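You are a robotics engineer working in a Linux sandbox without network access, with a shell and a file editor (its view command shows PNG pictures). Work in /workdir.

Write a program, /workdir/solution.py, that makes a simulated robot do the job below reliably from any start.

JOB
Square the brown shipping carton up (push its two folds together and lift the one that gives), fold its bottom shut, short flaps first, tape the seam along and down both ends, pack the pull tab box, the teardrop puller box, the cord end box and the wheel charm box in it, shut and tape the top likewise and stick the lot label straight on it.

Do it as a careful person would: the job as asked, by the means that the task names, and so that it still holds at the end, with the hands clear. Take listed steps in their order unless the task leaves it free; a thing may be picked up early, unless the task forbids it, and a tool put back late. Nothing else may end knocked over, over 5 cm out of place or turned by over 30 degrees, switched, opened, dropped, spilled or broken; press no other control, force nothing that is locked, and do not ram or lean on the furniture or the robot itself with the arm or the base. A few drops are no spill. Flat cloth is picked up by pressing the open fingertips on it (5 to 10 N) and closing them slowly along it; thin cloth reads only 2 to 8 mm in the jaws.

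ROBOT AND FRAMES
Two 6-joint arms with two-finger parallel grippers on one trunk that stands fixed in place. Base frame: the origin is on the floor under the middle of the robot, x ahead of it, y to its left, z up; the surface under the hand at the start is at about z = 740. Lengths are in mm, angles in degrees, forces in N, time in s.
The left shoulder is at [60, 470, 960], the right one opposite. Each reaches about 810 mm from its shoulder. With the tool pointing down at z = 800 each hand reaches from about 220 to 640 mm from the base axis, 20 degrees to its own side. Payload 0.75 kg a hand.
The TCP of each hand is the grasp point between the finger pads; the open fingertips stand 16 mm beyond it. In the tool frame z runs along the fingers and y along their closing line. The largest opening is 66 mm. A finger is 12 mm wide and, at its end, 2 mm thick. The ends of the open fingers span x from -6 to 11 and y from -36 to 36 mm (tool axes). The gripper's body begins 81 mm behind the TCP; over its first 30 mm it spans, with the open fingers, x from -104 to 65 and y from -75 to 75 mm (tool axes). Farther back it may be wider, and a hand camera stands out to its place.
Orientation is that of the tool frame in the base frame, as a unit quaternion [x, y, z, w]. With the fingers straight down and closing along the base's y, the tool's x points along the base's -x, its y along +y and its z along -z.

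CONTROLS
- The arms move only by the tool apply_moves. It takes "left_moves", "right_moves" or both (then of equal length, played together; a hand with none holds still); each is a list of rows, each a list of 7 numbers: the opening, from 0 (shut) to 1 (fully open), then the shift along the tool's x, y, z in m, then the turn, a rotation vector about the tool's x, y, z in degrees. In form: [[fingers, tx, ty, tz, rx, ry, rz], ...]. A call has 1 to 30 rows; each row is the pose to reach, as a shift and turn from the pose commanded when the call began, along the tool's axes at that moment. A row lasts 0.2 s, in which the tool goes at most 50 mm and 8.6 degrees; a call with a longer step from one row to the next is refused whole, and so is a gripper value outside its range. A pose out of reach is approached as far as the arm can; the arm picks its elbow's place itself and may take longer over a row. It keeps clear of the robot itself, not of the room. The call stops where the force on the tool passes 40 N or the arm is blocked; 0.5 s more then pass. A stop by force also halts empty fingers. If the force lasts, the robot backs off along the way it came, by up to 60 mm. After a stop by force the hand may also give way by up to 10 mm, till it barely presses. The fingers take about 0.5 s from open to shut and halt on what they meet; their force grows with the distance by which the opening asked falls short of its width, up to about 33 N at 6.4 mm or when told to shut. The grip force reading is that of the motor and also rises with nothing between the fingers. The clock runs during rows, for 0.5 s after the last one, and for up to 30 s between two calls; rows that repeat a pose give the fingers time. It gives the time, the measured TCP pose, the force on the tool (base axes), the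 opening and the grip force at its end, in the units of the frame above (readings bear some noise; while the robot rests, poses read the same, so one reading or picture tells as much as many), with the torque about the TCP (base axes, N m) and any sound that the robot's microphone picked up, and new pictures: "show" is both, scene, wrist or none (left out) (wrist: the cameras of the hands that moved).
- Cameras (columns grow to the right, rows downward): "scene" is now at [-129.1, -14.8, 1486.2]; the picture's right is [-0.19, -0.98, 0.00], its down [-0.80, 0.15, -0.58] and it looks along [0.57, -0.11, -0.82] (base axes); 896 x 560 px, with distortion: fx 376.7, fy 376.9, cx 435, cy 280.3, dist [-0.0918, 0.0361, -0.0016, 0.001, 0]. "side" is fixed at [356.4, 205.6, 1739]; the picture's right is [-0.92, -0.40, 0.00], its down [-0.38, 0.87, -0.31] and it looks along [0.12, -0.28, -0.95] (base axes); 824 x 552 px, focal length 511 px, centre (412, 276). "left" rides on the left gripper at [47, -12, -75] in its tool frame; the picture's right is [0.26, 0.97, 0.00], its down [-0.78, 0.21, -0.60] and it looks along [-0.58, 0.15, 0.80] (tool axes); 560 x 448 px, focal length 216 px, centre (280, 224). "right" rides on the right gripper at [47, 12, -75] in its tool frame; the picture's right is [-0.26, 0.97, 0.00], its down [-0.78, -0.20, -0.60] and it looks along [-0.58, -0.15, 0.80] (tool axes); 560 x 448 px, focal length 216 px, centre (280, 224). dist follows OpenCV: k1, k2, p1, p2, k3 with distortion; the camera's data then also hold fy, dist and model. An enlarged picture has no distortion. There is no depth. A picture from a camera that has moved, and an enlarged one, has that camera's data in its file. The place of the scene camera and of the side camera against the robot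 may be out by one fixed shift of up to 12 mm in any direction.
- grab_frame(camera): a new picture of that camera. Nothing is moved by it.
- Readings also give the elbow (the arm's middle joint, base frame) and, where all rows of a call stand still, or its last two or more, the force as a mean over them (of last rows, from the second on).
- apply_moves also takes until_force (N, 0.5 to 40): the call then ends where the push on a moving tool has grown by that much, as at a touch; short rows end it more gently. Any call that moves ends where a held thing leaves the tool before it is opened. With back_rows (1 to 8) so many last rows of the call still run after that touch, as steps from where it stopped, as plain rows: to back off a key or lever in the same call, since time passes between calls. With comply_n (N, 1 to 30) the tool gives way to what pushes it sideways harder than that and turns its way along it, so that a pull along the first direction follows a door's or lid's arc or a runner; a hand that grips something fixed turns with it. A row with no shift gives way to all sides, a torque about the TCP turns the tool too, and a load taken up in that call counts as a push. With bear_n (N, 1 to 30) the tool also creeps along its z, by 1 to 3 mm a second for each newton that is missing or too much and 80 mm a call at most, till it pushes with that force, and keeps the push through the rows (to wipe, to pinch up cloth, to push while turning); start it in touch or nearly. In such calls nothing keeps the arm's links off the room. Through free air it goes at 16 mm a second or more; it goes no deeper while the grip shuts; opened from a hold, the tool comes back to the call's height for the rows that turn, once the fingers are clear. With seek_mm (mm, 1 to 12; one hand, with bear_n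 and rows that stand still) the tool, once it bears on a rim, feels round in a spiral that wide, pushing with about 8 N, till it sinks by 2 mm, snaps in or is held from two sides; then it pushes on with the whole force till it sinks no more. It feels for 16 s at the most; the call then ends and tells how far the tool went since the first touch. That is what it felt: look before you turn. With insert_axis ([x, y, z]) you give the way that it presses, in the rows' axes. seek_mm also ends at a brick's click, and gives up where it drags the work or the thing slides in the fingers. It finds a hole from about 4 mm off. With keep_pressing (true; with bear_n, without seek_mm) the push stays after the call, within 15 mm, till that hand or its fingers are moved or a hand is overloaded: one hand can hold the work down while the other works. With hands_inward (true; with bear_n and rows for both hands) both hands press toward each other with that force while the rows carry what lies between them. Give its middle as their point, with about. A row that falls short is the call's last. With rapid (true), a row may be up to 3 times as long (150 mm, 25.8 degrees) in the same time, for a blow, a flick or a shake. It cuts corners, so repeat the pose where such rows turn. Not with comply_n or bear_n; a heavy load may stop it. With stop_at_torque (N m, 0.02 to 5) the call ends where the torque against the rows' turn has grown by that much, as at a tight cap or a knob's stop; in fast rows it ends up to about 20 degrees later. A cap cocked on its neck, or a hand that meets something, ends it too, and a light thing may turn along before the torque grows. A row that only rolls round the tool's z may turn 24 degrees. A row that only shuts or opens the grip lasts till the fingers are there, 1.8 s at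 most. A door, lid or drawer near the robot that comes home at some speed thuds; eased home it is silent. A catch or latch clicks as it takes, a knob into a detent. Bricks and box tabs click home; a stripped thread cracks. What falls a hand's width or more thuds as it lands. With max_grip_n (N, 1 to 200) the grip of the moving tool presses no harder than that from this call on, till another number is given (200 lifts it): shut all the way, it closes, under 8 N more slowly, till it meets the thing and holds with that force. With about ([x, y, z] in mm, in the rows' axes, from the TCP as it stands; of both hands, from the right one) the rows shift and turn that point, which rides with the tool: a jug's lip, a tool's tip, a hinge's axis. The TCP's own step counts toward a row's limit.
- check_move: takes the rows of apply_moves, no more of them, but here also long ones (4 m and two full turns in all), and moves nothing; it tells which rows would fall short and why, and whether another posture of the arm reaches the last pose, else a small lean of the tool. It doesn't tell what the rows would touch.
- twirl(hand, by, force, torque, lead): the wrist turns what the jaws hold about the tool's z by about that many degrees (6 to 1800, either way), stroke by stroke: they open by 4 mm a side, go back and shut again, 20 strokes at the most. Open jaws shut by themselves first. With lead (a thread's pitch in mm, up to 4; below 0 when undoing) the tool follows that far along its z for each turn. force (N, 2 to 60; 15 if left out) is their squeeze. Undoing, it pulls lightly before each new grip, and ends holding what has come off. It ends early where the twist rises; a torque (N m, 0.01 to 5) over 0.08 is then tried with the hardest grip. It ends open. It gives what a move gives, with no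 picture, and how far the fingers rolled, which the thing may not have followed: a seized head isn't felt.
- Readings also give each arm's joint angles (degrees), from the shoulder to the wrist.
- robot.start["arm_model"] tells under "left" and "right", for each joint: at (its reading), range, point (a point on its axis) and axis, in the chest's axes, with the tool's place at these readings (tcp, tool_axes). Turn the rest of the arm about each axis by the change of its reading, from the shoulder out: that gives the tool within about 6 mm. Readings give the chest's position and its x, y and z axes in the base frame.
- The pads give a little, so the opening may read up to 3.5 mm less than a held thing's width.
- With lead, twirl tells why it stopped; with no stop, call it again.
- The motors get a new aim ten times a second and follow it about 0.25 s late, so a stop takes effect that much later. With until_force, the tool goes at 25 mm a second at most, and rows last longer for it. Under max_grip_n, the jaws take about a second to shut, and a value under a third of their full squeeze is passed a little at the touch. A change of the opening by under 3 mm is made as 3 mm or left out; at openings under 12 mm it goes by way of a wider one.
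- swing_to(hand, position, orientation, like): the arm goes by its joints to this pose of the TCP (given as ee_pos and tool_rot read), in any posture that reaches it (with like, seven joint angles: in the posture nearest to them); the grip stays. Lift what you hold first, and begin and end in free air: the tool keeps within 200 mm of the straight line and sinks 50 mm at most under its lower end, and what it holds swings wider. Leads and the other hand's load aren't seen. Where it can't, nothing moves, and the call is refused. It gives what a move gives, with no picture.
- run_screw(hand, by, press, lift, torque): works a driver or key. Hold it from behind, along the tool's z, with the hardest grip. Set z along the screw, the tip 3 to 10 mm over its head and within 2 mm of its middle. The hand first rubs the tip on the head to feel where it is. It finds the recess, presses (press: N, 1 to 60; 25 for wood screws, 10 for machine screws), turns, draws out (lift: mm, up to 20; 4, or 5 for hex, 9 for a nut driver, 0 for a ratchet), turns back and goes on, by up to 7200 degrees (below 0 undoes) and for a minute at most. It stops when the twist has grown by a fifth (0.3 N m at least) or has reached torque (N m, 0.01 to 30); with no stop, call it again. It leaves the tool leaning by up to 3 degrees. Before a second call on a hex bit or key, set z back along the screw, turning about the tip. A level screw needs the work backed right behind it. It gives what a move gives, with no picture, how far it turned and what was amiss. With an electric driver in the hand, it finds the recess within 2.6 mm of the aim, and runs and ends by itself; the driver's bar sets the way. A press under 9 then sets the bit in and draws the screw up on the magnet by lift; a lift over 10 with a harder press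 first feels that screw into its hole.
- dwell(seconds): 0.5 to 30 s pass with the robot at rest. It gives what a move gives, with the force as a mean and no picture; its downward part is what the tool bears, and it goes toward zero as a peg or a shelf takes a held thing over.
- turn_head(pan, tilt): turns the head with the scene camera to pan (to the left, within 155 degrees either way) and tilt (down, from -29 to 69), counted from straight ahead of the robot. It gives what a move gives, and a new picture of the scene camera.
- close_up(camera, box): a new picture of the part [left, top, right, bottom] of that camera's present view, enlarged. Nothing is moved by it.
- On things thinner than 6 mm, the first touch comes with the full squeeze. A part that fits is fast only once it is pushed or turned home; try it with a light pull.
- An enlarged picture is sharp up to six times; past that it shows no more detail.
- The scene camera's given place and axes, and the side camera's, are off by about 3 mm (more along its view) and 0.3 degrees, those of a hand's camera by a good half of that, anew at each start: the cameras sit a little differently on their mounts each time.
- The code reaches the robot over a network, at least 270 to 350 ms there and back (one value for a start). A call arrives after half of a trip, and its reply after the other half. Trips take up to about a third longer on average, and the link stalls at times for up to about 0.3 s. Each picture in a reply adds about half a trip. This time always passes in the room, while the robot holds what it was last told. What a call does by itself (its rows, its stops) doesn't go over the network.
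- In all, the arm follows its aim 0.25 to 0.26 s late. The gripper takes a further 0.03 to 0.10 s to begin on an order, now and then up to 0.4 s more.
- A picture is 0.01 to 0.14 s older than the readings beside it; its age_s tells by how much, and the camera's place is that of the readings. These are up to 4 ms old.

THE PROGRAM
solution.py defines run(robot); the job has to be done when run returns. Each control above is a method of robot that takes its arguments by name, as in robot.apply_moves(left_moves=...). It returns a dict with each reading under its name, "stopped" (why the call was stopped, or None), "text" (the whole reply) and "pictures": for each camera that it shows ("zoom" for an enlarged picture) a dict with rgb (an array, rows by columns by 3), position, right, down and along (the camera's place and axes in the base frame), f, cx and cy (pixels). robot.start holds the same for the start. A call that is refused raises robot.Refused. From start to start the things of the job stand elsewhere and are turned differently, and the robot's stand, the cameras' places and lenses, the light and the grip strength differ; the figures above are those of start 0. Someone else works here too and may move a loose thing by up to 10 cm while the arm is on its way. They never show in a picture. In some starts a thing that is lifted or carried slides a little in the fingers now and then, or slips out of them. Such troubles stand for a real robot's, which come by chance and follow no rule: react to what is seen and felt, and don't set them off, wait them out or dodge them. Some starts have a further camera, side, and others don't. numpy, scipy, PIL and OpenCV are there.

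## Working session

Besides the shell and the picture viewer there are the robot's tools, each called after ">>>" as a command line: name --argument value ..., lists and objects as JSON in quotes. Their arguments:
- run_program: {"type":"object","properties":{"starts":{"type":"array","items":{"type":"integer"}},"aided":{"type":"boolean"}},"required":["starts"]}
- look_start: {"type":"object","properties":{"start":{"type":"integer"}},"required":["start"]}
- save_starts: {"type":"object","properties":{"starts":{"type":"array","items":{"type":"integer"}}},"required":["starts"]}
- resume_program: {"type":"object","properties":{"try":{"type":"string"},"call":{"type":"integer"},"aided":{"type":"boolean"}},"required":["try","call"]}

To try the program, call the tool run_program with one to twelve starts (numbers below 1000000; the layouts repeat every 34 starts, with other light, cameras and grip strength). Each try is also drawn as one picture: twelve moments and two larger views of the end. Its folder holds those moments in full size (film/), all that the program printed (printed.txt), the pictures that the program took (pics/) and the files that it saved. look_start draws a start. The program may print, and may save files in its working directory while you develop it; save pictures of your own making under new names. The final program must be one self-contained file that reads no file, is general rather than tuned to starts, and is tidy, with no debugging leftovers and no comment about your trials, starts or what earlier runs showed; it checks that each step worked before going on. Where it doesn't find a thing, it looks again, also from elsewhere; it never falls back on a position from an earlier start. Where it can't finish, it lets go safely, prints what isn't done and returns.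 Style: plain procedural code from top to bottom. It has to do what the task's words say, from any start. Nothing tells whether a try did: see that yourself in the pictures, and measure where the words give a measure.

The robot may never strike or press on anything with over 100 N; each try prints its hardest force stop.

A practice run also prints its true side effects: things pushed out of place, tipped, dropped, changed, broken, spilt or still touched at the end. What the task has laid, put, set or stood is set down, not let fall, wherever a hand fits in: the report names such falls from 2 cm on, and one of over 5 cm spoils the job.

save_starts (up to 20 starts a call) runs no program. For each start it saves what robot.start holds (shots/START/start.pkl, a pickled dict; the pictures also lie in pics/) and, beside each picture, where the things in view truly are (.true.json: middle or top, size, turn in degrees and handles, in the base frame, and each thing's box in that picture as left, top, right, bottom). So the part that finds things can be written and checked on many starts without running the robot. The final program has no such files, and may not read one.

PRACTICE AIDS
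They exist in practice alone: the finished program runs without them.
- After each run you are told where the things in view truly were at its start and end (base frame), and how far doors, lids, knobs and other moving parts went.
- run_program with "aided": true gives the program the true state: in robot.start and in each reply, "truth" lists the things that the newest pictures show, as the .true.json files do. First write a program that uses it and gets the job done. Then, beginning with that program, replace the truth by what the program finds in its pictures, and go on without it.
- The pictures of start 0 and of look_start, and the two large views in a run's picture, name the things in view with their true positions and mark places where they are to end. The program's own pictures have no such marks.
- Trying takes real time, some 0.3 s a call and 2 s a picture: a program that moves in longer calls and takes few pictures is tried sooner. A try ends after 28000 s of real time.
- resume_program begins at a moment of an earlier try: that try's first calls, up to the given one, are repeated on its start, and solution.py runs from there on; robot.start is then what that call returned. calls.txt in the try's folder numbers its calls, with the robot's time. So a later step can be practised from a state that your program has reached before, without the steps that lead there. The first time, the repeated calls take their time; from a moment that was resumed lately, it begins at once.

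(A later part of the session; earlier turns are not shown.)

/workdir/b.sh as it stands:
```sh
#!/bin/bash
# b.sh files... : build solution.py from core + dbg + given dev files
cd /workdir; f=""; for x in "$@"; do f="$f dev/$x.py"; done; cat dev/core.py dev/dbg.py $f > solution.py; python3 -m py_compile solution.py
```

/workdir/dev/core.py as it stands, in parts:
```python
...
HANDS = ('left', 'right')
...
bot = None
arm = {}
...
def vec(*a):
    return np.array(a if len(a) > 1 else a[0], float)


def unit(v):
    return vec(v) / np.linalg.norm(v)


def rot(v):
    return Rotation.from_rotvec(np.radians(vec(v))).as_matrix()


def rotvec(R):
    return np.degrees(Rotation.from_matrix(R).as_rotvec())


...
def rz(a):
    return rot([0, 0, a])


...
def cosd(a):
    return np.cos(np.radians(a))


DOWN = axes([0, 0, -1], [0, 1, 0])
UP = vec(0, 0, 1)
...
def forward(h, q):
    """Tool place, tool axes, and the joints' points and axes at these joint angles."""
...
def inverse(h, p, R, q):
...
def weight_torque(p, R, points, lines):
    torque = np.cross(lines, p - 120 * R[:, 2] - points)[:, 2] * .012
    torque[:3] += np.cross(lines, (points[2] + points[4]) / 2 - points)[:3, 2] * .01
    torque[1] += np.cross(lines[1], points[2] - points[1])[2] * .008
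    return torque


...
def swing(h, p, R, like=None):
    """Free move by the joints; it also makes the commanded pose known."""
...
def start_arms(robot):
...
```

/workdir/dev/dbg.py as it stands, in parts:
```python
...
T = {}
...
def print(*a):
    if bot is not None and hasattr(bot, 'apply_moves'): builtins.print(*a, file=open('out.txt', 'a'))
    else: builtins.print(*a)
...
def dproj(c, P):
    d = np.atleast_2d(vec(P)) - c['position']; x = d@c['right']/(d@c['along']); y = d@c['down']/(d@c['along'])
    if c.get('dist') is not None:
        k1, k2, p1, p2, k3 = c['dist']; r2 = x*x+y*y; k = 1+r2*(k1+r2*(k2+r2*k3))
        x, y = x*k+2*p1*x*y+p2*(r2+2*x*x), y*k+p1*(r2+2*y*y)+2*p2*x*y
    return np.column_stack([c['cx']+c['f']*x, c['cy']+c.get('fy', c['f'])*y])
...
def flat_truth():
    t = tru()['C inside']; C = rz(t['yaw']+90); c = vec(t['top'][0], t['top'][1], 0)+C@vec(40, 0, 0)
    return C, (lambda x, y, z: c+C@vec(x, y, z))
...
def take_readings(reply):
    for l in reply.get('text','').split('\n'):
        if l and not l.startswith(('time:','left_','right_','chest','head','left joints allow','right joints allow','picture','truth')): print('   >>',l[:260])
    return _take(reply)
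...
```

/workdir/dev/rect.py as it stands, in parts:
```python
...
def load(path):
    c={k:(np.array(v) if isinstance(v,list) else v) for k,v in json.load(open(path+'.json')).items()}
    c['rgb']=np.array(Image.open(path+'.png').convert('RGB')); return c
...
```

View /workdir/start0/pics/000_scene.png

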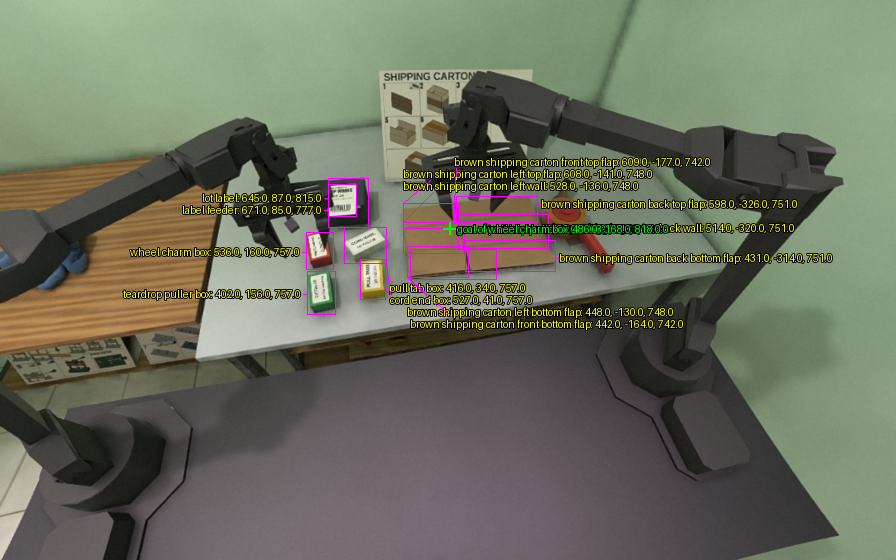

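```bash
cd /workdir && grep -v '>>' runs/034_start29/out.txt | cut -c1-170 | tail -42; echo; grep -B1 -E '^rest' runs/023_start29/out.txt | cut -c1-140; tail -2 runs/023_start29/out.txt | cut -c1-140
```

```text
   carton [529.2 -20.7 818.5] X [0.02, 1.0, 0.0] Z [1.0, -0.02, -0.0] n10 e0.7 bw=90 lw=90 rw=90
   carton [388.2 -16.4 917.3] X [0.05, 0.99, 0.13] Z [0.0, 0.13, -0.99] n10 e0.8 bbf=-2 bw=91 lw=89 rw=89
 t=150 r aim [462.  -70.  996.9] err [ 0.  -1.9 -0.3] rot [-0.3 -0.2  0.2] F [-13.   -8.6  -4.6] w 2.5 J [ 35.7  28.6  66.   28.3  67.4 -61.4]
   carton [390.7 -14.7 880.3] X [0.07, 0.99, 0.13] Z [0.01, 0.13, -0.99] n10 e0.8 bbf=-2 bw=91 lw=89 rw=89
 t=154 r aim [462. -70. 960.] err [ 0.4 -0.7  0.3] rot [ 0.2 -0.4  0.1] F [1.9 1.3 3.9] w 2.5
   carton [388.6 -18.1 876.9] X [0.07, 0.98, 0.16] Z [0.01, 0.16, -0.99] n10 e0.7 bw=91 lw=89 rw=89
 t=162 l aim [397.5 115.6 948. ] err [1.9 1.5 0.2] rot [-0.2  0.1  0.1] F [ 2.7 -0.9  4.4] w 0.0 J [ 29.6  15.3 101.1  52.3  54.   -2.9]
 t=162 r aim [ 379.7 -151.8  948. ] err [ 0.8  0.4 -3. ] rot [-0.  -0.1  0.1] F [ 1.7 -1.6  3.7] w 0.0 J [ 28.    7.1 113.5  55.1  47.1  -3.2]
15 t=166 l aim [395.4  83.9 947.2] err [ 8.1  9.6 -0. ] rot [ 0.2 -0.3  1.2] F [-9.  11.7  0.9] w 0.0
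15 t=166 r aim [ 381.8 -120.1  947.2] err [ 7.3 -6.1 -0.3] rot [-0.6 -0.3 -0.8] F [-8.  -9.8  0.7] w 0.0
   carton [394.7 -13.9 876.7] X [0.04, 0.99, 0.11] Z [-0.05, 0.12, -0.99] n10 e0.8 bw=91 lbf=3 lw=89 rbf=11 rw=89
   carton [383.3 -16.8 875. ] X [0.07, 0.99, 0.14] Z [0.01, 0.14, -0.99] n10 e1.1 bw=91 lw=89 rw=89
30 t=172 l aim [394.7  72.8 943.5] err [11.2 10.1  0.7] rot [ 0.4 -0.5  1.5] F [-8.8 13.   0.3] w 0.0
30 t=172 r aim [ 382.5 -109.   943.5] err [ 8.1 -7.   0.2] rot [-0.  0. -1.] F [-6.8 -9.2  2.5] w 0.0
   carton [384.  -22.2 874.9] X [0.02, 0.99, 0.14] Z [0.02, 0.14, -0.99] n10 e4.2 bw=96 lbf=3 ltf=-2 lw=84 rbf=33 rw=84
   carton [383.  -20.8 875. ] X [0.03, 0.99, 0.14] Z [0.02, 0.14, -0.99] n10 e4.8 bw=97 lw=83 rbf=15 rw=83
60 t=180 l aim [393.5  55.3 928.1] err [22.  18.   4.2] rot [-0.2 -0.5  2.8] F [-7.8 17.8  6.7] w 0.0
60 t=180 r aim [383.7 -91.4 928.1] err [ 14.5 -12.8   1.7] rot [-0.2 -0.4 -1.8] F [ -7.7 -14.1   5.1] w 0.0
   carton [382.8 -34.7 874.5] X [-0.06, 0.99, 0.13] Z [-0.01, 0.13, -0.99] n10 e4.2 bbf=-6 bw=96 lbf=2 ltf=-8 lw=84 rbf=59 rw=84
   carton [367.7 -35.4 875. ] X [-0.07, 0.99, 0.14] Z [-0.0, 0.14, -0.99] n10 e3.2 bw=94 lw=86 rbf=30 rw=86
90 t=190 l aim [393.   47.8 906. ] err [ 1.1  0.5 -0.4] rot [-0.2  0.   0.2] F [ 1.8 -0.9  4. ] w 0.0
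90 t=190 r aim [384.2 -83.9 906. ] err [ 0.9 -0.5  0.9] rot [ 0.2 -0.1 -0.2] F [ 1.  -0.8  6.5] w 0.0
   carton [375.  -69.3 861.2] X [-0.09, 1.0, -0.0] Z [0.0, -0.0, -1.0] n10 e1.8 bw=93 ltf=-8 lw=87 rbf=79 rw=87
   carton [375.8 -86.5 861.2] X [-0.02, 1.0, 0.0] Z [0.0, 0.0, -1.0] n10 e2.4 bw=93 ltf=-8 lw=87 rbf=38 rw=87
110 t=202 l aim [393.1  49.5 890.4] err [1.9 0.9 0.4] rot [-0.1 -0.2  0. ] F [ 1.7 -0.8  3.7] w 0.0
110 t=202 r aim [384.1 -85.6 890.4] err [ 5.7  1.3 14.8] rot [ 0.9 -3.3  1.5] F [-2.  -2.3 16.5] w 0.0
   carton [378.5 -95.1 862. ] X [-0.01, 1.0, -0.0] Z [-0.01, -0.0, -1.0] n10 e1.1 btf=3 bw=91 ltf=-8 lw=89 rbf=74 rw=89
   carton [374.8 -95.  861.2] X [-0.01, 1.0, 0.0] Z [0.0, 0.0, -1.0] n10 e0.9 bw=91 ltf=-8 lw=89 rbf=42 rw=89
130 t=213 l aim [393.6  56.4 876.4] err [ 0.2 -0.4  1.6] rot [0.1 0.1 0.1] F [ 1.3 -1.6  5. ] w 0.0
130 t=213 r aim [383.6 -92.5 876.4] err [ 6.2 11.1 28.5] rot [ 2.  -7.5  4.4] F [ 3.8  3.1 26.2] w 0.0
   carton [ 380.8 -102.   863.5] X [-0.06, 1.0, 0.02] Z [-0.01, 0.02, -1.0] n10 e0.5 bbf=4 btf=8 bw=90 ltf=-8 lw=90 rbf=71 rw=90
   carton [ 374.2 -100.8  861.2] X [-0.02, 1.0, 0.0] Z [0.0, 0.0, -1.0] n10 e0.8 bw=91 ltf=-8 lw=89 rbf=42 rw=89
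   carton [ 374.2 -100.8  861.2] X [-0.02, 1.0, 0.0] Z [0.0, 0.0, -1.0] n10 e0.8 bw=91 ltf=-8 lw=89 rbf=42 rw=89
   !! limit left [550.5  46.  984.2] [29.5 53.5 29.9 40.8 77.2 23.3]
None ['stopped', 'text', 'time', 'left_ee_pos', 'left_tool_rot', 'left_wrist_force', 'left_torque', 'left_gripper_width', 'left_gripper_force', 'left_joint angles', 'left
 t=234 l aim [ 700.    0. 1000.] err [-145.3   34.2  -22.6] rot [-0.1  0.2  0.3] F [-12.4   6.8  -1.7] w 0.0
   !! limit left [ 683.2   11.1 1011.3] [26.6 68.2  2.  35.7 85.  30.8]
 t=235 l aim [ 680.    0. 1000.] err [-146.4   31.5  -56.5] rot [ 1.8  2.3 -0.3] F [ 25.6 -15.    0.6] w 0.0

    bw=168 lw=12 | C [517.0, -34.0, 742.0] y-92.0 t0 C inside [477.0, -33.0, 818.0] y-92.0 tNone
rest 11.7
--
    bw=168 lw=12 | C [516.0, -34.0, 742.0] y-92.0 t0 C inside [477.0, -32.0, 819.0] y-92.0 tNone
rest 12.0
--
    bw=149 lw=31 rw=31 | C [516.0, -33.0, 742.0] y-92.0 t0 C inside [477.0, -32.0, 819.0] y-92.0 tNone
rest 30.8
--
    bw=127 lw=53 rw=53 | C [516.0, -33.0, 742.0] y-92.0 t0 C inside [477.0, -32.0, 819.0] y-92.0 tNone
rest 52.6
--
    bw=111 lw=69 rw=69 | C [516.0, -33.0, 742.0] y-92.0 t0 C inside [476.0, -32.0, 819.0] y-92.0 tNone
rest 69.2
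--
    bw=90 lw=90 rw=90 | C [529.0, -21.0, 742.0] y-91.0 t0 C inside [490.0, -20.0, 818.0] y-91.0 tNone
rest 90.0
rest 90.0
    bw=90 lw=90 rw=90 | C [529.0, -21.0, 742.0] y-91.0 t0 C inside [490.0, -20.0, 818.0] y-91.0 tNone
```

```bash
cd /workdir && python3 - <<'E'
import re
s=open('dev/dbg.py').read()
s=s.replace("'picture','truth'))","'picture','truth')) and 'stops so far' not in l")
open('dev/dbg.py','w').write(s)
E
grep '>>' runs/034_start29/out.txt | cut -c1-260 | sort | uniq -c | sort -rn | head -8
cat > dev/c1.py <<'E'
import pickle
def run(robot):
    start_arms(robot)
    PARK={'left':vec(250,450,1050),'right':vec(250,-450,1050)}
    for h in HANDS: swing(h,PARK[h],DOWN)
    C,W=flat_truth(); c=W(0,-60,745); rng=np.random.default_rng(1); data=[dict(truth=dict(T),scene=bot.grab_frame(camera='scene')['pictures']['scene'],start={k:v for k,v in robot.start.items() if k!='pictures'})]
    for h,s in (('left',1),('right',-1)):
        q0=arm[h]['angles'].copy(); poses=[]
        while len(poses)<22:
            p=vec(rng.uniform(280,480),s*rng.uniform(-60,330),rng.uniform(900,1020))
            rad=unit([p[0]-60,p[1]-s*470,0]); az=rng.uniform(-70,70); lean=rng.uniform(0,85)
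            d=rz(az)@rad; R=rot(np.cross(d,UP)*lean)@rz(np.degrees(np.arctan2(d[1],d[0])))@DOWN@rz(rng.uniform(-110,110))
            cam=p+R@vec(47,-12*s,-75); look=R@vec(-.58,.15*s,.8)
            if unit(c-cam)@look<cosd(28): continue
            if min((p+R@vec(x,y,z))[2] for x,y,z in [(-112,0,-95),(65,0,-73),(0,75,-81),(0,-75,-81)])<860: continue
            q=q0
            for f in np.linspace(.1,1,10): q,m=inverse(h,PARK[h]+(p-PARK[h])*f,rot(rotvec(R@DOWN.T)*f)@DOWN,q)
            lo,hi=arm[h]['range']
            if m>.5 or q[2]<45 or (q-lo).min()<8 or (hi-q).min()<8 or (p-200*R[:,2])[0]<200: continue
            poses.append((p,R,q))
        order=[]; q=q0
        while poses:
            i=int(np.argmin([np.abs(x[2]-q).sum() for x in poses])); order.append(poses.pop(i)); q=order[-1][2]
        for p,R,q in order+order[-2:-6:-1]:
            try: swing(h,p,R,like=q)
            except robot.Refused as e: print('refused',str(e)[:100]); continue
            r=bot.grab_frame(camera=h)
            data.append(dict(h=h,pic=r['pictures'][h],truth=r.get('truth'),q=arm[h]['angles'],at=arm[h]['at'],facing=arm[h]['facing'],goal=p))
        swing(h,PARK[h],DOWN,like=q0)
    pickle.dump(data,open('cal.pkl','wb'))
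E
./b.sh c1
```

```text
     27    >> stops so far: 1, the hardest at 40 N
      1    >> left hand out of reach, approached as far as the arm can: row 6 (row 6: the arm is stretched; short by 22.0 mm and 0.0 degrees)
```

>>> run_program --starts '[29,4,27]' --aided true

```text
start 29: the program ran to its end; ended at 126 s after 111 calls; force stops 0; side effects: none; picture: runs/035_start29/film.png
truly, at the start (base frame, mm): pull tab box middle [355.0, 142.0, 757.0], turned -127.0 degrees; brown shipping carton inside top [474.0, -34.0, 818.0], turned -92.0 degrees; teardrop puller box middle [342.0, 263.0, 757.0], turned 54.0 degrees; cord end box middle [557.0, 146.0, 757.0], turned -133.0 degrees; wheel charm box middle [495.0, 263.0, 757.0], turned 129.0 degrees; lot label middle [654.0, 215.0, 815.0], turned -90.0 degrees; brown shipping carton left bottom flap middle [435.0, 2.0, 748.0], turned to 0.0 degrees (shut 90.0, open 0.0); brown shipping carton front bottom flap middle [430.0, -33.0, 742.0], turned to 0.0 degrees (shut 90.0, open 0.0); brown shipping carton back bottom flap middle [425.0, -182.0, 751.0], turned to 0.0 degrees (shut 90.0, open 0.0); brown shipping carton right bottom flap middle [428.0, -218.0, 744.0], turned to -0.0 degrees (shut 90.0, open 0.0); brown shipping carton left wall middle [515.0, 0.0, 748.0], turned to 2.0 degrees (shut 90.0, open 0.0); brown shipping carton back wall middle [509.0, -185.0, 751.0], turned to 178.0 degrees (shut 90.0, open 0.0); brown shipping carton left top flap middle [595.0, -3.0, 748.0], turned to 0.0 degrees (shut 90.0, open 0.0); label feeder middle [680.0, 215.0, 777.0], turned -90.0 degrees; brown shipping carton front top flap middle [597.0, -38.0, 742.0], turned to 0.0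 degrees (shut 90.0, open 0.0)
truly, at the end (base frame, mm): brown shipping carton middle [514.0, -35.0, 742.0], turned -92.0 degrees; pull tab box middle [355.0, 142.0, 757.0], turned -127.0 degrees; brown shipping carton inside top [474.0, -34.0, 818.0], turned -92.0 degrees; teardrop puller box middle [342.0, 263.0, 757.0], turned 54.0 degrees; cord end box middle [557.0, 146.0, 757.0], turned -133.0 degrees; wheel charm box middle [495.0, 263.0, 757.0], turned 129.0 degrees; lot label middle [654.0, 215.0, 815.0], turned -90.0 degrees; red tape gun middle [507.0, -491.0, 769.0], turned 7.0 degrees; brown shipping carton right bottom flap middle [428.0, -218.0, 744.0], turned to -0.0 degrees (shut 90.0, open 0.0); brown shipping carton back bottom flap middle [425.0, -182.0, 751.0], turned to 0.0 degrees (shut 90.0, open 0.0)
truly, parts that move: brown shipping carton left bottom flap turns from 90 (shut) to 0 (open) degrees: 0 at the start, 0 to 0 on the way, 0 at the end; brown shipping carton front bottom flap turns from 90 (shut) to 0 (open) degrees: 0 at the start, 0 to 0 on the way, 0 at the end; brown shipping carton back bottom flap turns from 90 (shut) to 0 (open) degrees: 0 at the start, 0 to 0 on the way, 0 at the end; brown shipping carton right bottom flap turns from 90 (shut) to 0 (open) degrees: -0 at the start, -0 to -0 on the way, -0 at the end; brown shipping carton left wall turns from 90 (shut) to 0 (open) degrees: 2 at the start, 2 to 2 on the way, 2 at the end; brown shipping carton back wall turns from 90 (shut) to 0 (open) degrees: 178 at the start, 178 to 178 on the way, 178 at the end; brown shipping carton left top flap turns from 90 (shut) to 0 (open) degrees: 0 at the start, 0 to 0 on the way, 0 at the end; brown shipping carton front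 top flap turns from 90 (shut) to 0 (open) degrees: 0 at the start, 0 to 0 on the way, 0 at the end

start 4: the program ran to its end; ended at 124 s after 111 calls; force stops 0; side effects: none; picture: runs/035_start4/film.png
truly, at the start (base frame, mm): brown shipping carton middle [439.0, -120.0, 742.0], turned -91.0 degrees; pull tab box middle [327.0, 118.0, 757.0], turned 171.0 degrees; brown shipping carton inside top [399.0, -120.0, 818.0], turned -91.0 degrees; teardrop puller box middle [356.0, 240.0, 757.0], turned 120.0 degrees; cord end box middle [472.0, 70.0, 757.0], turned 18.0 degrees; wheel charm box middle [484.0, 258.0, 757.0], turned -24.0 degrees; lot label middle [587.0, 166.0, 815.0], turned -90.0 degrees; brown shipping carton left bottom flap middle [359.0, -84.0, 748.0], turned to 0.0 degrees (shut 90.0, open 0.0); brown shipping carton front bottom flap middle [355.0, -119.0, 742.0], turned to 0.0 degrees (shut 90.0, open 0.0); label feeder middle [613.0, 167.0, 777.0], turned -90.0 degrees; brown shipping carton left wall middle [439.0, -85.0, 748.0], turned to 2.0 degrees (shut 90.0, open 0.0); brown shipping carton back bottom flap middle [354.0, -269.0, 751.0], turned to 0.0 degrees (shut 90.0, open 0.0); brown shipping carton left top flap middle [519.0, -86.0, 748.0], turned to 0.0 degrees (shut 90.0, open 0.0); brown shipping carton front top flap middle [523.0, -121.0, 742.0], turned to 0.0 degrees (shut 90.0, open 0.0); brown shipping carton back wall middle [437.0, -270.0, 751.0], turned to 178.0 degrees (shut 90.0, open 0.0)
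truly, at the end (base frame, mm): brown shipping carton middle [439.0, -120.0, 742.0], turned -91.0 degrees; pull tab box middle [327.0, 118.0, 757.0], turned 171.0 degrees; brown shipping carton inside top [399.0, -120.0, 818.0], turned -91.0 degrees; teardrop puller box middle [356.0, 240.0, 757.0], turned 120.0 degrees; cord end box middle [472.0, 70.0, 757.0], turned 18.0 degrees; wheel charm box middle [484.0, 258.0, 757.0], turned -24.0 degrees; lot label middle [587.0, 166.0, 815.0], turned -90.0 degrees; red tape gun middle [430.0, -498.0, 769.0], turned 6.0 degrees; brown shipping carton back bottom flap middle [354.0, -269.0, 751.0], turned to 0.0 degrees (shut 90.0, open 0.0); brown shipping carton back wall middle [437.0, -270.0, 751.0], turned to 178.0 degrees (shut 90.0, open 0.0); brown shipping carton back top flap middle [521.0, -271.0, 751.0], turned to 0.0 degrees (shut 90.0, open 0.0)
truly, parts that move: brown shipping carton left bottom flap turns from 90 (shut) to 0 (open) degrees: 0 at the start, 0 to 0 on the way, 0 at the end; brown shipping carton front bottom flap turns from 90 (shut) to 0 (open) degrees: 0 at the start, 0 to 0 on the way, 0 at the end; brown shipping carton left wall turns from 90 (shut) to 0 (open) degrees: 2 at the start, 2 to 2 on the way, 2 at the end; brown shipping carton back bottom flap turns from 90 (shut) to 0 (open) degrees: 0 at the start, 0 to 0 on the way, 0 at the end; brown shipping carton left top flap turns from 90 (shut) to 0 (open) degrees: 0 at the start, 0 to 0 on the way, 0 at the end; brown shipping carton front top flap turns from 90 (shut) to 0 (open) degrees: 0 at the start, 0 to 0 on the way, 0 at the end; brown shipping carton back wall turns from 90 (shut) to 0 (open) degrees: 178 at the start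, 178 to 178 on the way, 178 at the end; brown shipping carton back top flap turns from 90 (shut) to 0 (open) degrees: 0 at the start, 0 to 0 on the way, 0 at the end

start 27: the program ran to its end; ended at 125 s after 111 calls; force stops 0; side effects: none; picture: runs/035_start27/film.png
truly, at the start (base frame, mm): brown shipping carton middle [413.0, -130.0, 742.0], turned -95.0 degrees; pull tab box middle [299.0, 132.0, 757.0], turned -64.0 degrees; brown shipping carton inside top [373.0, -127.0, 818.0], turned -95.0 degrees; teardrop puller box middle [299.0, 277.0, 757.0], turned -96.0 degrees; cord end box middle [458.0, 186.0, 757.0], turned 2.0 degrees; wheel charm box middle [462.0, 280.0, 757.0], turned -137.0 degrees; lot label middle [594.0, 174.0, 815.0], turned -93.0 degrees; brown shipping carton left bottom flap middle [336.0, -89.0, 748.0], turned to 0.0 degrees (shut 90.0, open 0.0); brown shipping carton front bottom flap middle [329.0, -124.0, 742.0], turned to 0.0 degrees (shut 90.0, open 0.0); brown shipping carton left wall middle [416.0, -95.0, 748.0], turned to 2.0 degrees (shut 90.0, open 0.0); brown shipping carton left top flap middle [495.0, -102.0, 748.0], turned to 0.0 degrees (shut 90.0, open 0.0); brown shipping carton back bottom flap middle [318.0, -273.0, 751.0], turned to 0.0 degrees (shut 90.0, open 0.0); brown shipping carton front top flap middle [496.0, -137.0, 742.0], turned to 0.0 degrees (shut 90.0, open 0.0); label feeder middle [620.0, 172.0, 777.0], turned -93.0 degrees; brown shipping carton back wall middle [401.0, -280.0, 751.0], turned to 178.0 degrees (shut 90.0, open 0.0)
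truly, at the end (base frame, mm): brown shipping carton middle [413.0, -130.0, 742.0], turned -95.0 degrees; pull tab box middle [299.0, 132.0, 757.0], turned -64.0 degrees; brown shipping carton inside top [373.0, -127.0, 818.0], turned -95.0 degrees; teardrop puller box middle [299.0, 277.0, 757.0], turned -96.0 degrees; cord end box middle [458.0, 186.0, 757.0], turned 2.0 degrees; wheel charm box middle [462.0, 280.0, 757.0], turned -137.0 degrees; lot label middle [594.0, 174.0, 815.0], turned -93.0 degrees; brown shipping carton right bottom flap middle [319.0, -308.0, 744.0], turned to -0.0 degrees (shut 90.0, open 0.0); brown shipping carton back bottom flap middle [318.0, -273.0, 751.0], turned to 0.0 degrees (shut 90.0, open 0.0); brown shipping carton right wall middle [398.0, -315.0, 744.0], turned to 2.0 degrees (shut 90.0, open 0.0); red tape gun middle [468.0, -456.0, 769.0], turned -12.0 degrees; brown shipping carton back wall middle [401.0, -280.0, 751.0], turned to 178.0 degrees (shut 90.0, open 0.0); brown shipping carton back top flap middle [485.0, -286.0, 751.0], turned to 0.0 degrees (shut 90.0, open 0.0)
truly, parts that move: brown shipping carton left bottom flap turns from 90 (shut) to 0 (open) degrees: 0 at the start, 0 to 0 on the way, 0 at the end; brown shipping carton front bottom flap turns from 90 (shut) to 0 (open) degrees: 0 at the start, 0 to 0 on the way, 0 at the end; brown shipping carton left wall turns from 90 (shut) to 0 (open) degrees: 2 at the start, 2 to 2 on the way, 2 at the end; brown shipping carton left top flap turns from 90 (shut) to 0 (open) degrees: 0 at the start, 0 to 0 on the way, 0 at the end; brown shipping carton back bottom flap turns from 90 (shut) to 0 (open) degrees: 0 at the start, 0 to 0 on the way, 0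 at the end; brown shipping carton front top flap turns from 90 (shut) to 0 (open) degrees: 0 at the start, 0 to 0 on the way, 0 at the end; brown shipping carton back wall turns from 90 (shut) to 0 (open) degrees: 178 at the start, 178 to 178 on the way, 178 at the end; brown shipping carton back top flap turns from 90 (shut) to 0 (open) degrees: 0 at the start, 0 to 0 on the way, 0 at the end
```

```bash
cd /workdir
python3 - <<'E'
import pickle,numpy as np,cv2
from PIL import Image
D=pickle.load(open('runs/035_start29/cal.pkl','rb'))
print(len(D)); print({k:v for k,v in D[1]['pic'].items() if k!='rgb'}); print(D[1]['truth'][:3])
exec(open('dev/core.py').read()); exec(open('dev/dbg.py').read().split('def dsave')[0].split("def rep")[0])
src=open('dev/dbg.py').read(); exec('def dproj'+src.split('def dproj')[1].split('def dsave')[0])
t=D[0]['truth']['C inside']; C=rz(t['yaw']+90); c=vec(t['top'][0], t['top'][1], 0)+C@vec(40, 0, 0); W=lambda x,y,z:c+C@vec(x,y,z)
ims=[]
for d in D[1:53:5][:9]:
    im=d['pic']['rgb'].copy(); P=dproj(d['pic'],[W(-122,110,746),W(122,110,746),W(122,-260,750),W(-122,-260,750)])
    cv2.polylines(im,[P.astype(np.int32)],True,(0,0,255),1)
    for t in d['truth']:
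        if t['name'].endswith('box'): b=np.int32(t['box']); cv2.rectangle(im,tuple(b[:2]),tuple(b[2:]),(255,0,255),1)
    ims.append(im)
Image.fromarray(np.vstack([np.hstack(ims[i:i+3]) for i in (0,3)])).resize((1400,746)).save('v/a.png')
E
```

```text
53
{'position': array([ 256.6,  299.9, 1040.2]), 'right': array([0.7539, 0.6204, 0.2161]), 'down': array([ 0.3241, -0.6374,  0.699 ]), 'along': array([ 0.5714, -0.457 , -0.6816]), 'f': 216.1, 'cx': 280.0, 'cy': 224.0, 'age_s': 0.025}
[{'name': 'brown shipping carton', 'centre': [514.0, -35.0, 742.0], 'size': [220.0, 91.0, 4.0], 'yaw': -92.0, 'tilt': 0, 'foot_top_z': [740.0, 743.0]}, {'name': 'pull tab box', 'centre': [355.0, 142.0, 757.0], 'size': [90.0, 52.0, 34.0], 'yaw': -127.0, 'tilt': 0, 'foot_top_z': [740.0, 774.0]}, {'name': 'brown shipping carton inside', 'top': [474.0, -34.0, 818.0], 'size': [208.0, 138.0], 'yaw': -92.0}]Traceback (most recent call last):
  File "<stdin>", line 13, in <module>
KeyError: 'box'
```

View /workdir/v/a.png

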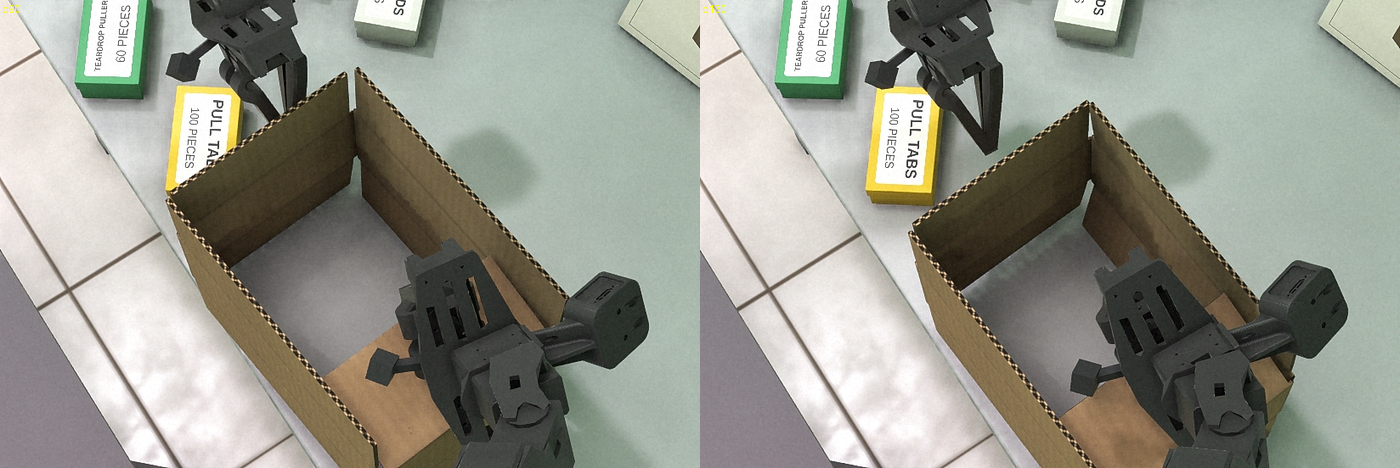

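```bash
cd /workdir && cat > dev/ol.py <<'E'
import pickle,numpy as np,cv2,sys,json,glob
from PIL import Image
exec(open('/workdir/dev/core.py').read())
np.set_printoptions(precision=1,suppress=True,linewidth=200)
_s=open('/workdir/dev/dbg.py').read(); exec('def dproj'+_s.split('def dproj')[1].split('def dsave')[0])
def sheet(ims,cols,width=1400,name='/workdir/v/a.png'):
    h=max(i.shape[0] for i in ims); w=max(i.shape[1] for i in ims)
    ims=[np.pad(i,((0,h-i.shape[0]),(0,w-i.shape[1]),(0,0))) for i in ims]; ims+=[ims[0]*0]*(-len(ims)%cols)
    m=np.vstack([np.hstack(ims[i:i+cols]) for i in range(0,len(ims),cols)])
    Image.fromarray(m).resize((width,int(width*m.shape[0]/m.shape[1])),Image.LANCZOS).save(name)
E
python3 - <<'E'
exec(open('dev/ol.py').read())
D=pickle.load(open('runs/035_start29/cal.pkl','rb'))
t=D[0]['truth']['C inside']; C=rz(t['yaw']+90); c=vec(t['top'][0], t['top'][1], 0)+C@vec(40, 0, 0); W=lambda x,y,z:c+C@vec(x,y,z)
ims=[]
for d in D[1:53:9]:
    im=d['pic']['rgb'].copy(); P=dproj(d['pic'],[W(-122,110,746),W(122,110,746),W(122,-260,750),W(-122,-260,750)])
    cv2.polylines(im,[P.astype(np.int32)],True,(0,0,255),1)
    ims.append(im)
sheet(ims,3)
E
```

```text
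(no output)
```

View /workdir/v/a.png

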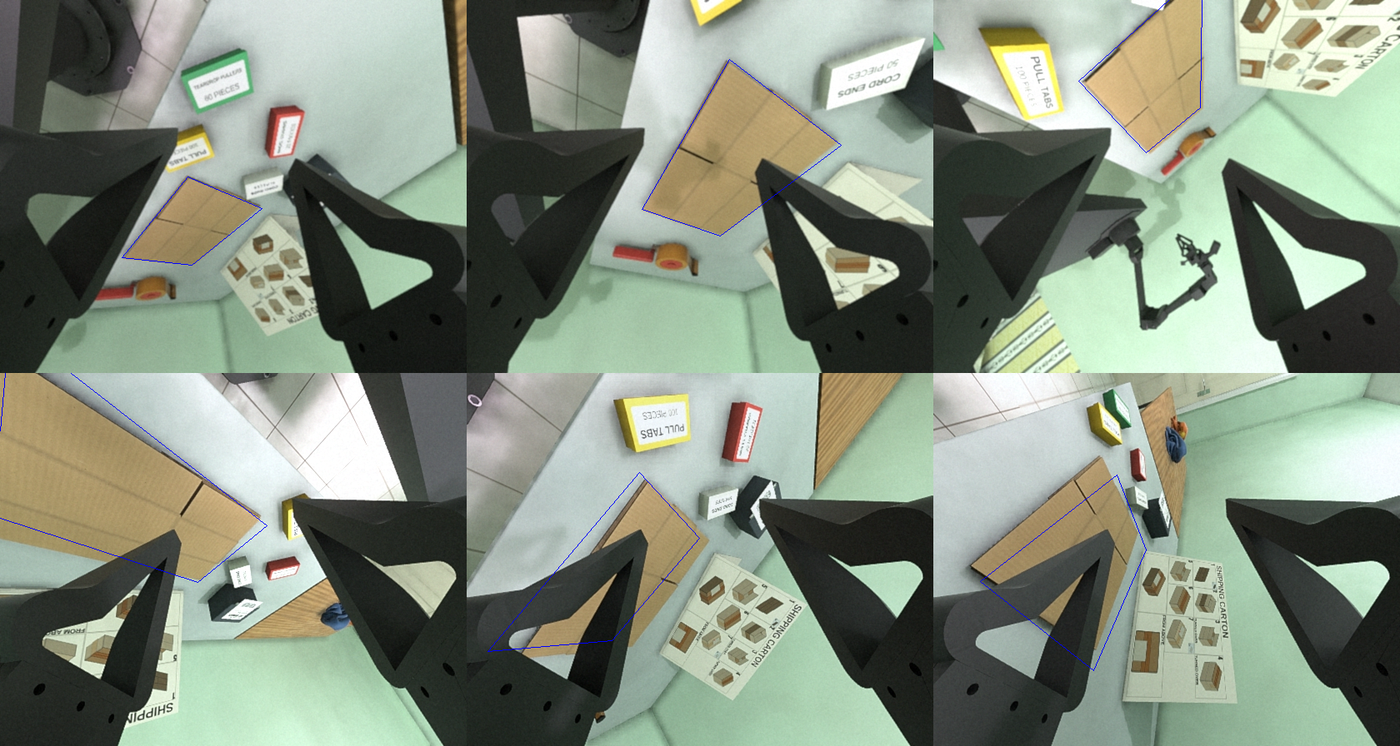

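```bash
cd /workdir && cat > dev/cal1.py <<'E'
exec(open('/workdir/dev/ol.py').read())
class Fake: pass
def chroma(im):
    f=cv2.GaussianBlur(im.astype(np.float32),(0,0),.8)+4
    return np.dstack([np.log(f[...,0]/f[...,2]),np.log(f[...,1]**2/f[...,0]/f[...,2])/2]),f.mean(2)
def outline(pic,poly):
    ch,v=chroma(pic['rgb']); inside=np.zeros(v.shape,np.uint8); cv2.fillPoly(inside,[np.clip(poly,-3000,3000).astype(np.int32)],1)
    sel=(inside>0)&(v>70)&(ch[...,0]>.3)
    if sel.sum()<500: return np.zeros((0,2))
    m=np.median(ch[sel],0); d=np.hypot((ch[...,0]-m[0])/(.45*m[0]),(ch[...,1]-m[1])/.12)
    mask=cv2.morphologyEx(((d<1)&(v>45)).astype(np.uint8),cv2.MORPH_OPEN,np.ones((3,3),np.uint8))
    n,lab=cv2.connectedComponents(mask); keep=[i for i in range(1,n) if (lab==i).sum()>300 and inside[lab==i].mean()>.5]
    mask=np.isin(lab,keep).astype(np.uint8); mask=cv2.morphologyEx(mask,cv2.MORPH_CLOSE,np.ones((5,5),np.uint8))
    cs=cv2.findContours(mask,cv2.RETR_EXTERNAL,cv2.CHAIN_APPROX_NONE)[0]
    if not cs: return np.zeros((0,2))
    P=np.vstack([c[:,0] for c in cs]); dark=cv2.dilate(cv2.morphologyEx((v<75).astype(np.uint8),cv2.MORPH_OPEN,np.ones((5,5),np.uint8)),np.ones((9,9),np.uint8))
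    H,Wd=v.shape; ok=(dark[P[:,1],P[:,0]]==0)&(P[:,0]>3)&(P[:,1]>3)&(P[:,0]<Wd-4)&(P[:,1]<H-4)
    return P[ok][::3]+.5
def side_dist(rays,pos,corners):
    """angular distance of rays to the nearest side"""
    out=[]
    for a,b in zip(corners,np.roll(corners,-1,0)):
        n=unit(np.cross(a-pos,b-pos)); out.append(rays@n)
    out=vec(out); return out[np.abs(out).argmin(0),np.arange(len(rays))]
def load(s):
    D=pickle.load(open(f'/workdir/runs/035_start{s}/cal.pkl','rb')); f=Fake(); f.start=D[0]['start']; start_arms(f)
    t=D[0]['truth']['C inside']; C=rz(t['yaw']+90); c=vec(t['top'][0], t['top'][1], 0)+C@vec(40, 0, 0); W=lambda x,y,z:c+C@vec(x,y,z)
    K=vec([W(-122,110,745),W(122,110,745),W(122,-260,748),W(-122,-260,748)])
    for d in D[1:]:
        p=d['pic']; px=outline(p,dproj(p,K)); B=np.column_stack([p['right'],p['down'],p['along']])
        d['px']=px; d['rays']=np.column_stack([(px-[p['cx'],p['cy']])/p['f'],np.ones(len(px))])@B.T@d['facing']
        d['cam']=d['facing'].T@(p['position']-d['at']); st=forward(d['h'],d['q']); d['w']=weight_torque(*st); d['st']=st
    return D,K
def resid(x,ds,K,mode):
    out=[]
    for d in ds:
        dq=x[:6].copy()
        if 'flex' in mode: dq+=x[12:18]*d['w']
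        if 'play' in mode: dq+=x[18:24]*np.tanh(d['w']/.03)
        if 'gain' in mode: dq+=x[24:30]*(d['q']-arm[d['h']]['zero'])/60
        p,R=forward(d['h'],d['q']+dq)[:2]; R=R@d['st'][1].T@d['facing']; p=p-d['st'][0]+d['at']
        Km=(K-K.mean(0))@rz(x[32]).T+K.mean(0)+[x[30],x[31],0]
        r=d['rays']@rot(x[6:9]).T@R.T; out.append(side_dist(r,p+R@(d['cam']+x[9:12]),Km)*216)
    return out
if __name__=='__main__':
  for s in (29,4,27):
    D,K=load(s)
    for h in HANDS:
        ds=[d for d in D[1:] if d['h']==h and len(d['px'])>20]
        x=np.zeros(33); prior=np.r_[[5]*6,[.2]*3,[1.5]*3,[1,.3,.3,2,2,2],[1]*6,[1]*6,.5,.5,.3]
        for mode in ([],['flex'],['flex','play'],['flex','play','gain']):
            for sc in (8,1) if not mode else (1,):
                r=least_squares(lambda x:np.r_[np.concatenate(resid(x,ds,K,mode)),x/prior*3],x,loss='soft_l1' if sc>1 else 'cauchy',f_scale=sc,max_nfev=25); x=r.x
            e=resid(x,ds,K,mode); print(s,h,mode,'med',np.median(np.abs(np.concatenate(e))).round(2),'off',x[:6],'flex',x[12:18].round(2).tolist() if mode else '','play',x[18:24] if len(mode)>1 else '',x[24:30] if len(mode)>2 else '')
        print('   ',vec([np.median(np.abs(v)) for v in e]),x[6:12],x[30:])
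E
time python3 dev/cal1.py
```

```text
29 left [] med 0.56 off [ 0.6 -0.2 -0.1 -0.9 -0.2 -0.1] flex  play  
29 left ['flex'] med 0.55 off [ 0.5 -0.6  0.1 -0.8 -0.2 -0.2] flex [0.0, -0.02, -0.02, -0.12, 0.0, -0.0] play  
29 left ['flex', 'play'] med 0.55 off [ 0.5 -0.6  0.1 -0.8 -0.2 -0.2] flex [0.0, -0.02, -0.02, -0.06, 0.01, -0.0] play [ 0.  0. -0. -0. -0. -0.] 
29 left ['flex', 'play', 'gain'] med 0.53 off [ 0.2 -1.5  0.7 -0.8  0.2 -0.1] flex [0.0, -0.04, 0.01, -0.26, -0.2, -0.0] play [-0.  0. -0. -0.  0. -0.] [ 0.6  0.7  0.4 -0.1  0.3  0.1]
    [0.4 0.4 0.4 0.7 0.5 0.4 0.5 0.5 0.6 0.6 0.6 0.5 0.5 0.6 0.7 0.5 0.6 0.5 0.6 0.4 0.8 0.6 0.8 0.4 0.6 0.5] [-0.1  0.4  0.  -2.9 -1.9 -1.1] [-0.  -0.   0.3]
29 right [] med 0.61 off [-1.4 -0.4  0.1  4.2 -0.7  1.3] flex  play  
29 right ['flex'] med 0.58 off [-1.4  0.8 -0.1  4.2 -0.5  1.3] flex [-0.0, 0.05, 0.14, 0.31, 0.14, -0.02] play  
29 right ['flex', 'play'] med 0.56 off [-1.3  0.5 -0.1  4.2 -0.5  1.3] flex [0.0, 0.04, 0.13, 0.39, -0.01, -0.02] play [-0.  -0.   0.  -0.   0.1 -0.3] 
29 right ['flex', 'play', 'gain'] med 0.55 off [-1.3  1.4 -0.7  4.2 -0.4  1.3] flex [0.0, 0.13, 0.01, 0.41, 0.0, -0.02] play [-0.  -0.   0.  -0.   0.  -0.3] [ 0.1  1.2  0.3 -0.1  0.1  0. ]
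    [0.7 0.4 0.4 0.4 0.4 0.5 0.5 0.5 0.5 0.9 0.5 0.5 0.4 0.6 0.7 0.4 0.6 0.6 0.6 0.6 0.6 0.8 0.7 0.7 0.6 0.6] [-0.6 -0.1  0.  -2.2 -3.6 -0.7] [ 6.6  6.4 -0. ]
4 left [] med 0.63 off [ 0.6 -0.2 -0.1  0.1 -1.1 -3.6] flex  play  
4 left ['flex'] med 0.6 off [ 0.7 -0.1  0.5 -0.  -1.1 -3.7] flex [-0.0, -0.01, 0.15, 0.4, -0.0, 0.01] play  
4 left ['flex', 'play'] med 0.6 off [ 0.6 -0.   0.6 -0.  -1.1 -3.7] flex [-0.0, -0.01, 0.17, 0.3, -0.08, -0.0] play [-0.   0.  -0.   0.1  0.1 -0. ] 
4 left ['flex', 'play', 'gain'] med 0.53 off [-0.3 -2.9  2.6 -0.1 -0.3 -3.8] flex [-0.0, -0.14, 0.25, 0.05, -0.15, 0.01] play [-0.   0.  -0.   0.1  0.1  0.1] [ 1.4  0.2  0.6 -0.1  0.6 -0. ]
    [0.4 0.5 0.5 0.4 0.4 0.6 0.4 0.6 0.6 0.5 0.7 0.4 0.6 0.6 0.7 0.8 0.4 0.5 0.5 0.4 0.5 0.5 0.4 0.6 0.6 0.5] [ 0.2  0.1  0.  -1.5 -0.7 -1.2] [-0.   5.   0.7]
4 right [] med 0.71 off [ 0.1 -0.5  0.5 -0.7 -0.9  0.2] flex  play  
4 right ['flex'] med 0.65 off [-0.1  0.6  0.3 -0.7 -0.5  0.1] flex [0.0, 0.06, 0.14, -0.04, 0.16, -0.01] play  
4 right ['flex', 'play'] med 0.68 off [-0.2  0.8  0.1 -0.7 -0.5  0. ] flex [-0.0, 0.07, 0.1, -0.02, -0.03, -0.01] play [-0.  -0.  -0.   0.   0.1 -0.1] 
4 right ['flex', 'play', 'gain'] med 0.7 off [-0.3  1.8 -1.2 -0.7 -0.3 -0. ] flex [-0.0, 0.14, -0.04, 0.22, 0.07, -0.0] play [-0.  -0.   0.   0.   0.1 -0. ] [-0.   1.   0.3 -0.2  0.  -0.1]
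    [0.6 0.7 0.9 0.6 0.9 0.9 0.9 0.7 0.7 0.6 0.4 0.9 0.7 1.  0.4 0.5 0.5 1.1 0.8 0.6 0.5 1.2 0.5 0.5 0.8 1.1] [-0.2 -0.2  0.   1.7 -3.2  2.9] [ 8.2 -0.   0.1]
27 left [] med 0.71 off [ 2.   0.  -0.3 -1.8 -3.6 -0.1] flex  play  
27 left ['flex'] med 0.68 off [ 1.9 -0.9  1.2 -1.7 -3.6 -0.2] flex [0.0, -0.04, 0.2, -0.26, -0.19, 0.01] play  
27 left ['flex', 'play'] med 0.68 off [ 1.9 -0.5  0.8 -1.7 -3.6 -0.2] flex [0.0, -0.03, 0.16, -0.27, -0.0, 0.01] play [-0.   0.  -0.   0.  -0.1  0.1] 
27 left ['flex', 'play', 'gain'] med 0.57 off [ 0.6 -4.2  5.8 -1.9 -2.8 -0.1] flex [0.0, -0.16, 0.61, -0.98, -0.36, -0.0] play [-0.  0. -0.  0. -0. -0.] [ 2.  -0.1  0.1  0.1  0.4  0.1]
    [0.4 0.6 0.5 0.4 1.2 0.6 0.6 0.6 0.4 0.7 0.5 0.5 0.4 0.6 0.7 1.1 0.6 0.7 0.6 0.3 0.5 1.1 0.6 0.4 0.6 0.7] [-0.3  0.2 -0.   0.4  1.9 -0.3] [-0.  10.8  0.1]
27 right [] med 0.78 off [ 1.  -0.4  0.3 -3.4 -1.9  0.5] flex  play  
27 right ['flex'] med 0.71 off [ 1.4  0.4 -0.3 -3.5 -1.8  0.7] flex [0.0, 0.09, -0.04, -0.32, -0.1, 0.0] play  
27 right ['flex', 'play'] med 0.71 off [ 1.4  0.3 -0.2 -3.5 -1.8  0.7] flex [0.0, 0.09, -0.03, -0.41, -0.1, 0.0] play [-0. -0.  0.  0. -0.  0.] 
27 right ['flex', 'play', 'gain'] med 0.68 off [ 1.9  0.4 -1.6 -3.4 -1.5  0.7] flex [0.0, 0.16, -0.35, 0.21, -0.09, -0.0] play [ 0. -0.  0.  0.  0. -0.] [ 0.8  1.9  0.7 -0.8  0.   0.1]
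    [0.7 0.4 0.4 0.4 1.  0.8 0.8 1.  0.6 0.7 0.8 0.6 0.7 0.8 0.7 0.6 0.5 0.5 1.  0.7 0.5 1.  0.5 0.7 1.  0.4] [-0.1 -0.1  0.   1.4 -0.1  4.6] [ 4.6 -0.   0.6]
real	1m50.520s
user	2m16.425s
sys	0m0.776s
```

```bash
cd /workdir
cat > /tmp/t.py <<'E'
__name__='x'
exec(open('/workdir/dev/cal1.py').read())
for s in (29,4,27):
    D,K=load(s)
    for h in HANDS:
        ds=[d for d in D[1:] if d['h']==h and len(d['px'])>20]
        print('FK-vs-read max',np.abs([d['st'][0]-d['at'] for d in ds]).max(0),np.abs([rotvec(d['st'][1]@d['facing'].T) for d in ds]).max(0))
        x=np.zeros(6)
        for sc in (8,1):
            x=least_squares(lambda x:np.concatenate(resid(np.r_[x,np.zeros(27)],ds,K,[])),x,loss='soft_l1' if sc>1 else 'cauchy',f_scale=sc,max_nfev=25).x
        print(s,h,x.round(2).tolist(),np.median(np.abs(np.concatenate(resid(np.r_[x,np.zeros(27)],ds,K,[])))))
E
python3 /tmp/t.py
```

```text
FK-vs-read max [0.5 0.6 0.7] [0.1 0.1 0.1]
29 left [0.34, -0.76, 0.65, -0.87, -0.25, -0.37] 0.7095700726539473
FK-vs-read max [0.5 0.5 0.6] [0.1 0.1 0.1]
29 right [-1.45, -1.1, 1.02, 4.42, -0.94, 1.3] 0.9379166580466965
FK-vs-read max [0.5 0.7 0.7] [0.1 0.1 0.2]
4 left [0.4, -0.43, 0.46, -0.02, -1.07, -3.96] 0.8725017108241925
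FK-vs-read max [0.7 0.4 0.5] [0.1 0.1 0.1]
4 right [0.48, -0.21, 0.54, -0.76, -0.85, 0.96] 0.982210501218685
FK-vs-read max [0.8 0.6 0.8] [0.1 0.2 0.1]
27 left [1.63, -0.87, 0.94, -2.36, -3.73, 0.55] 1.146560020400055
FK-vs-read max [0.7 0.6 1. ] [0.1 0.2 0.2]
27 right [1.84, -1.31, 1.43, -3.08, -2.18, 1.03] 0.9465216625560013
```

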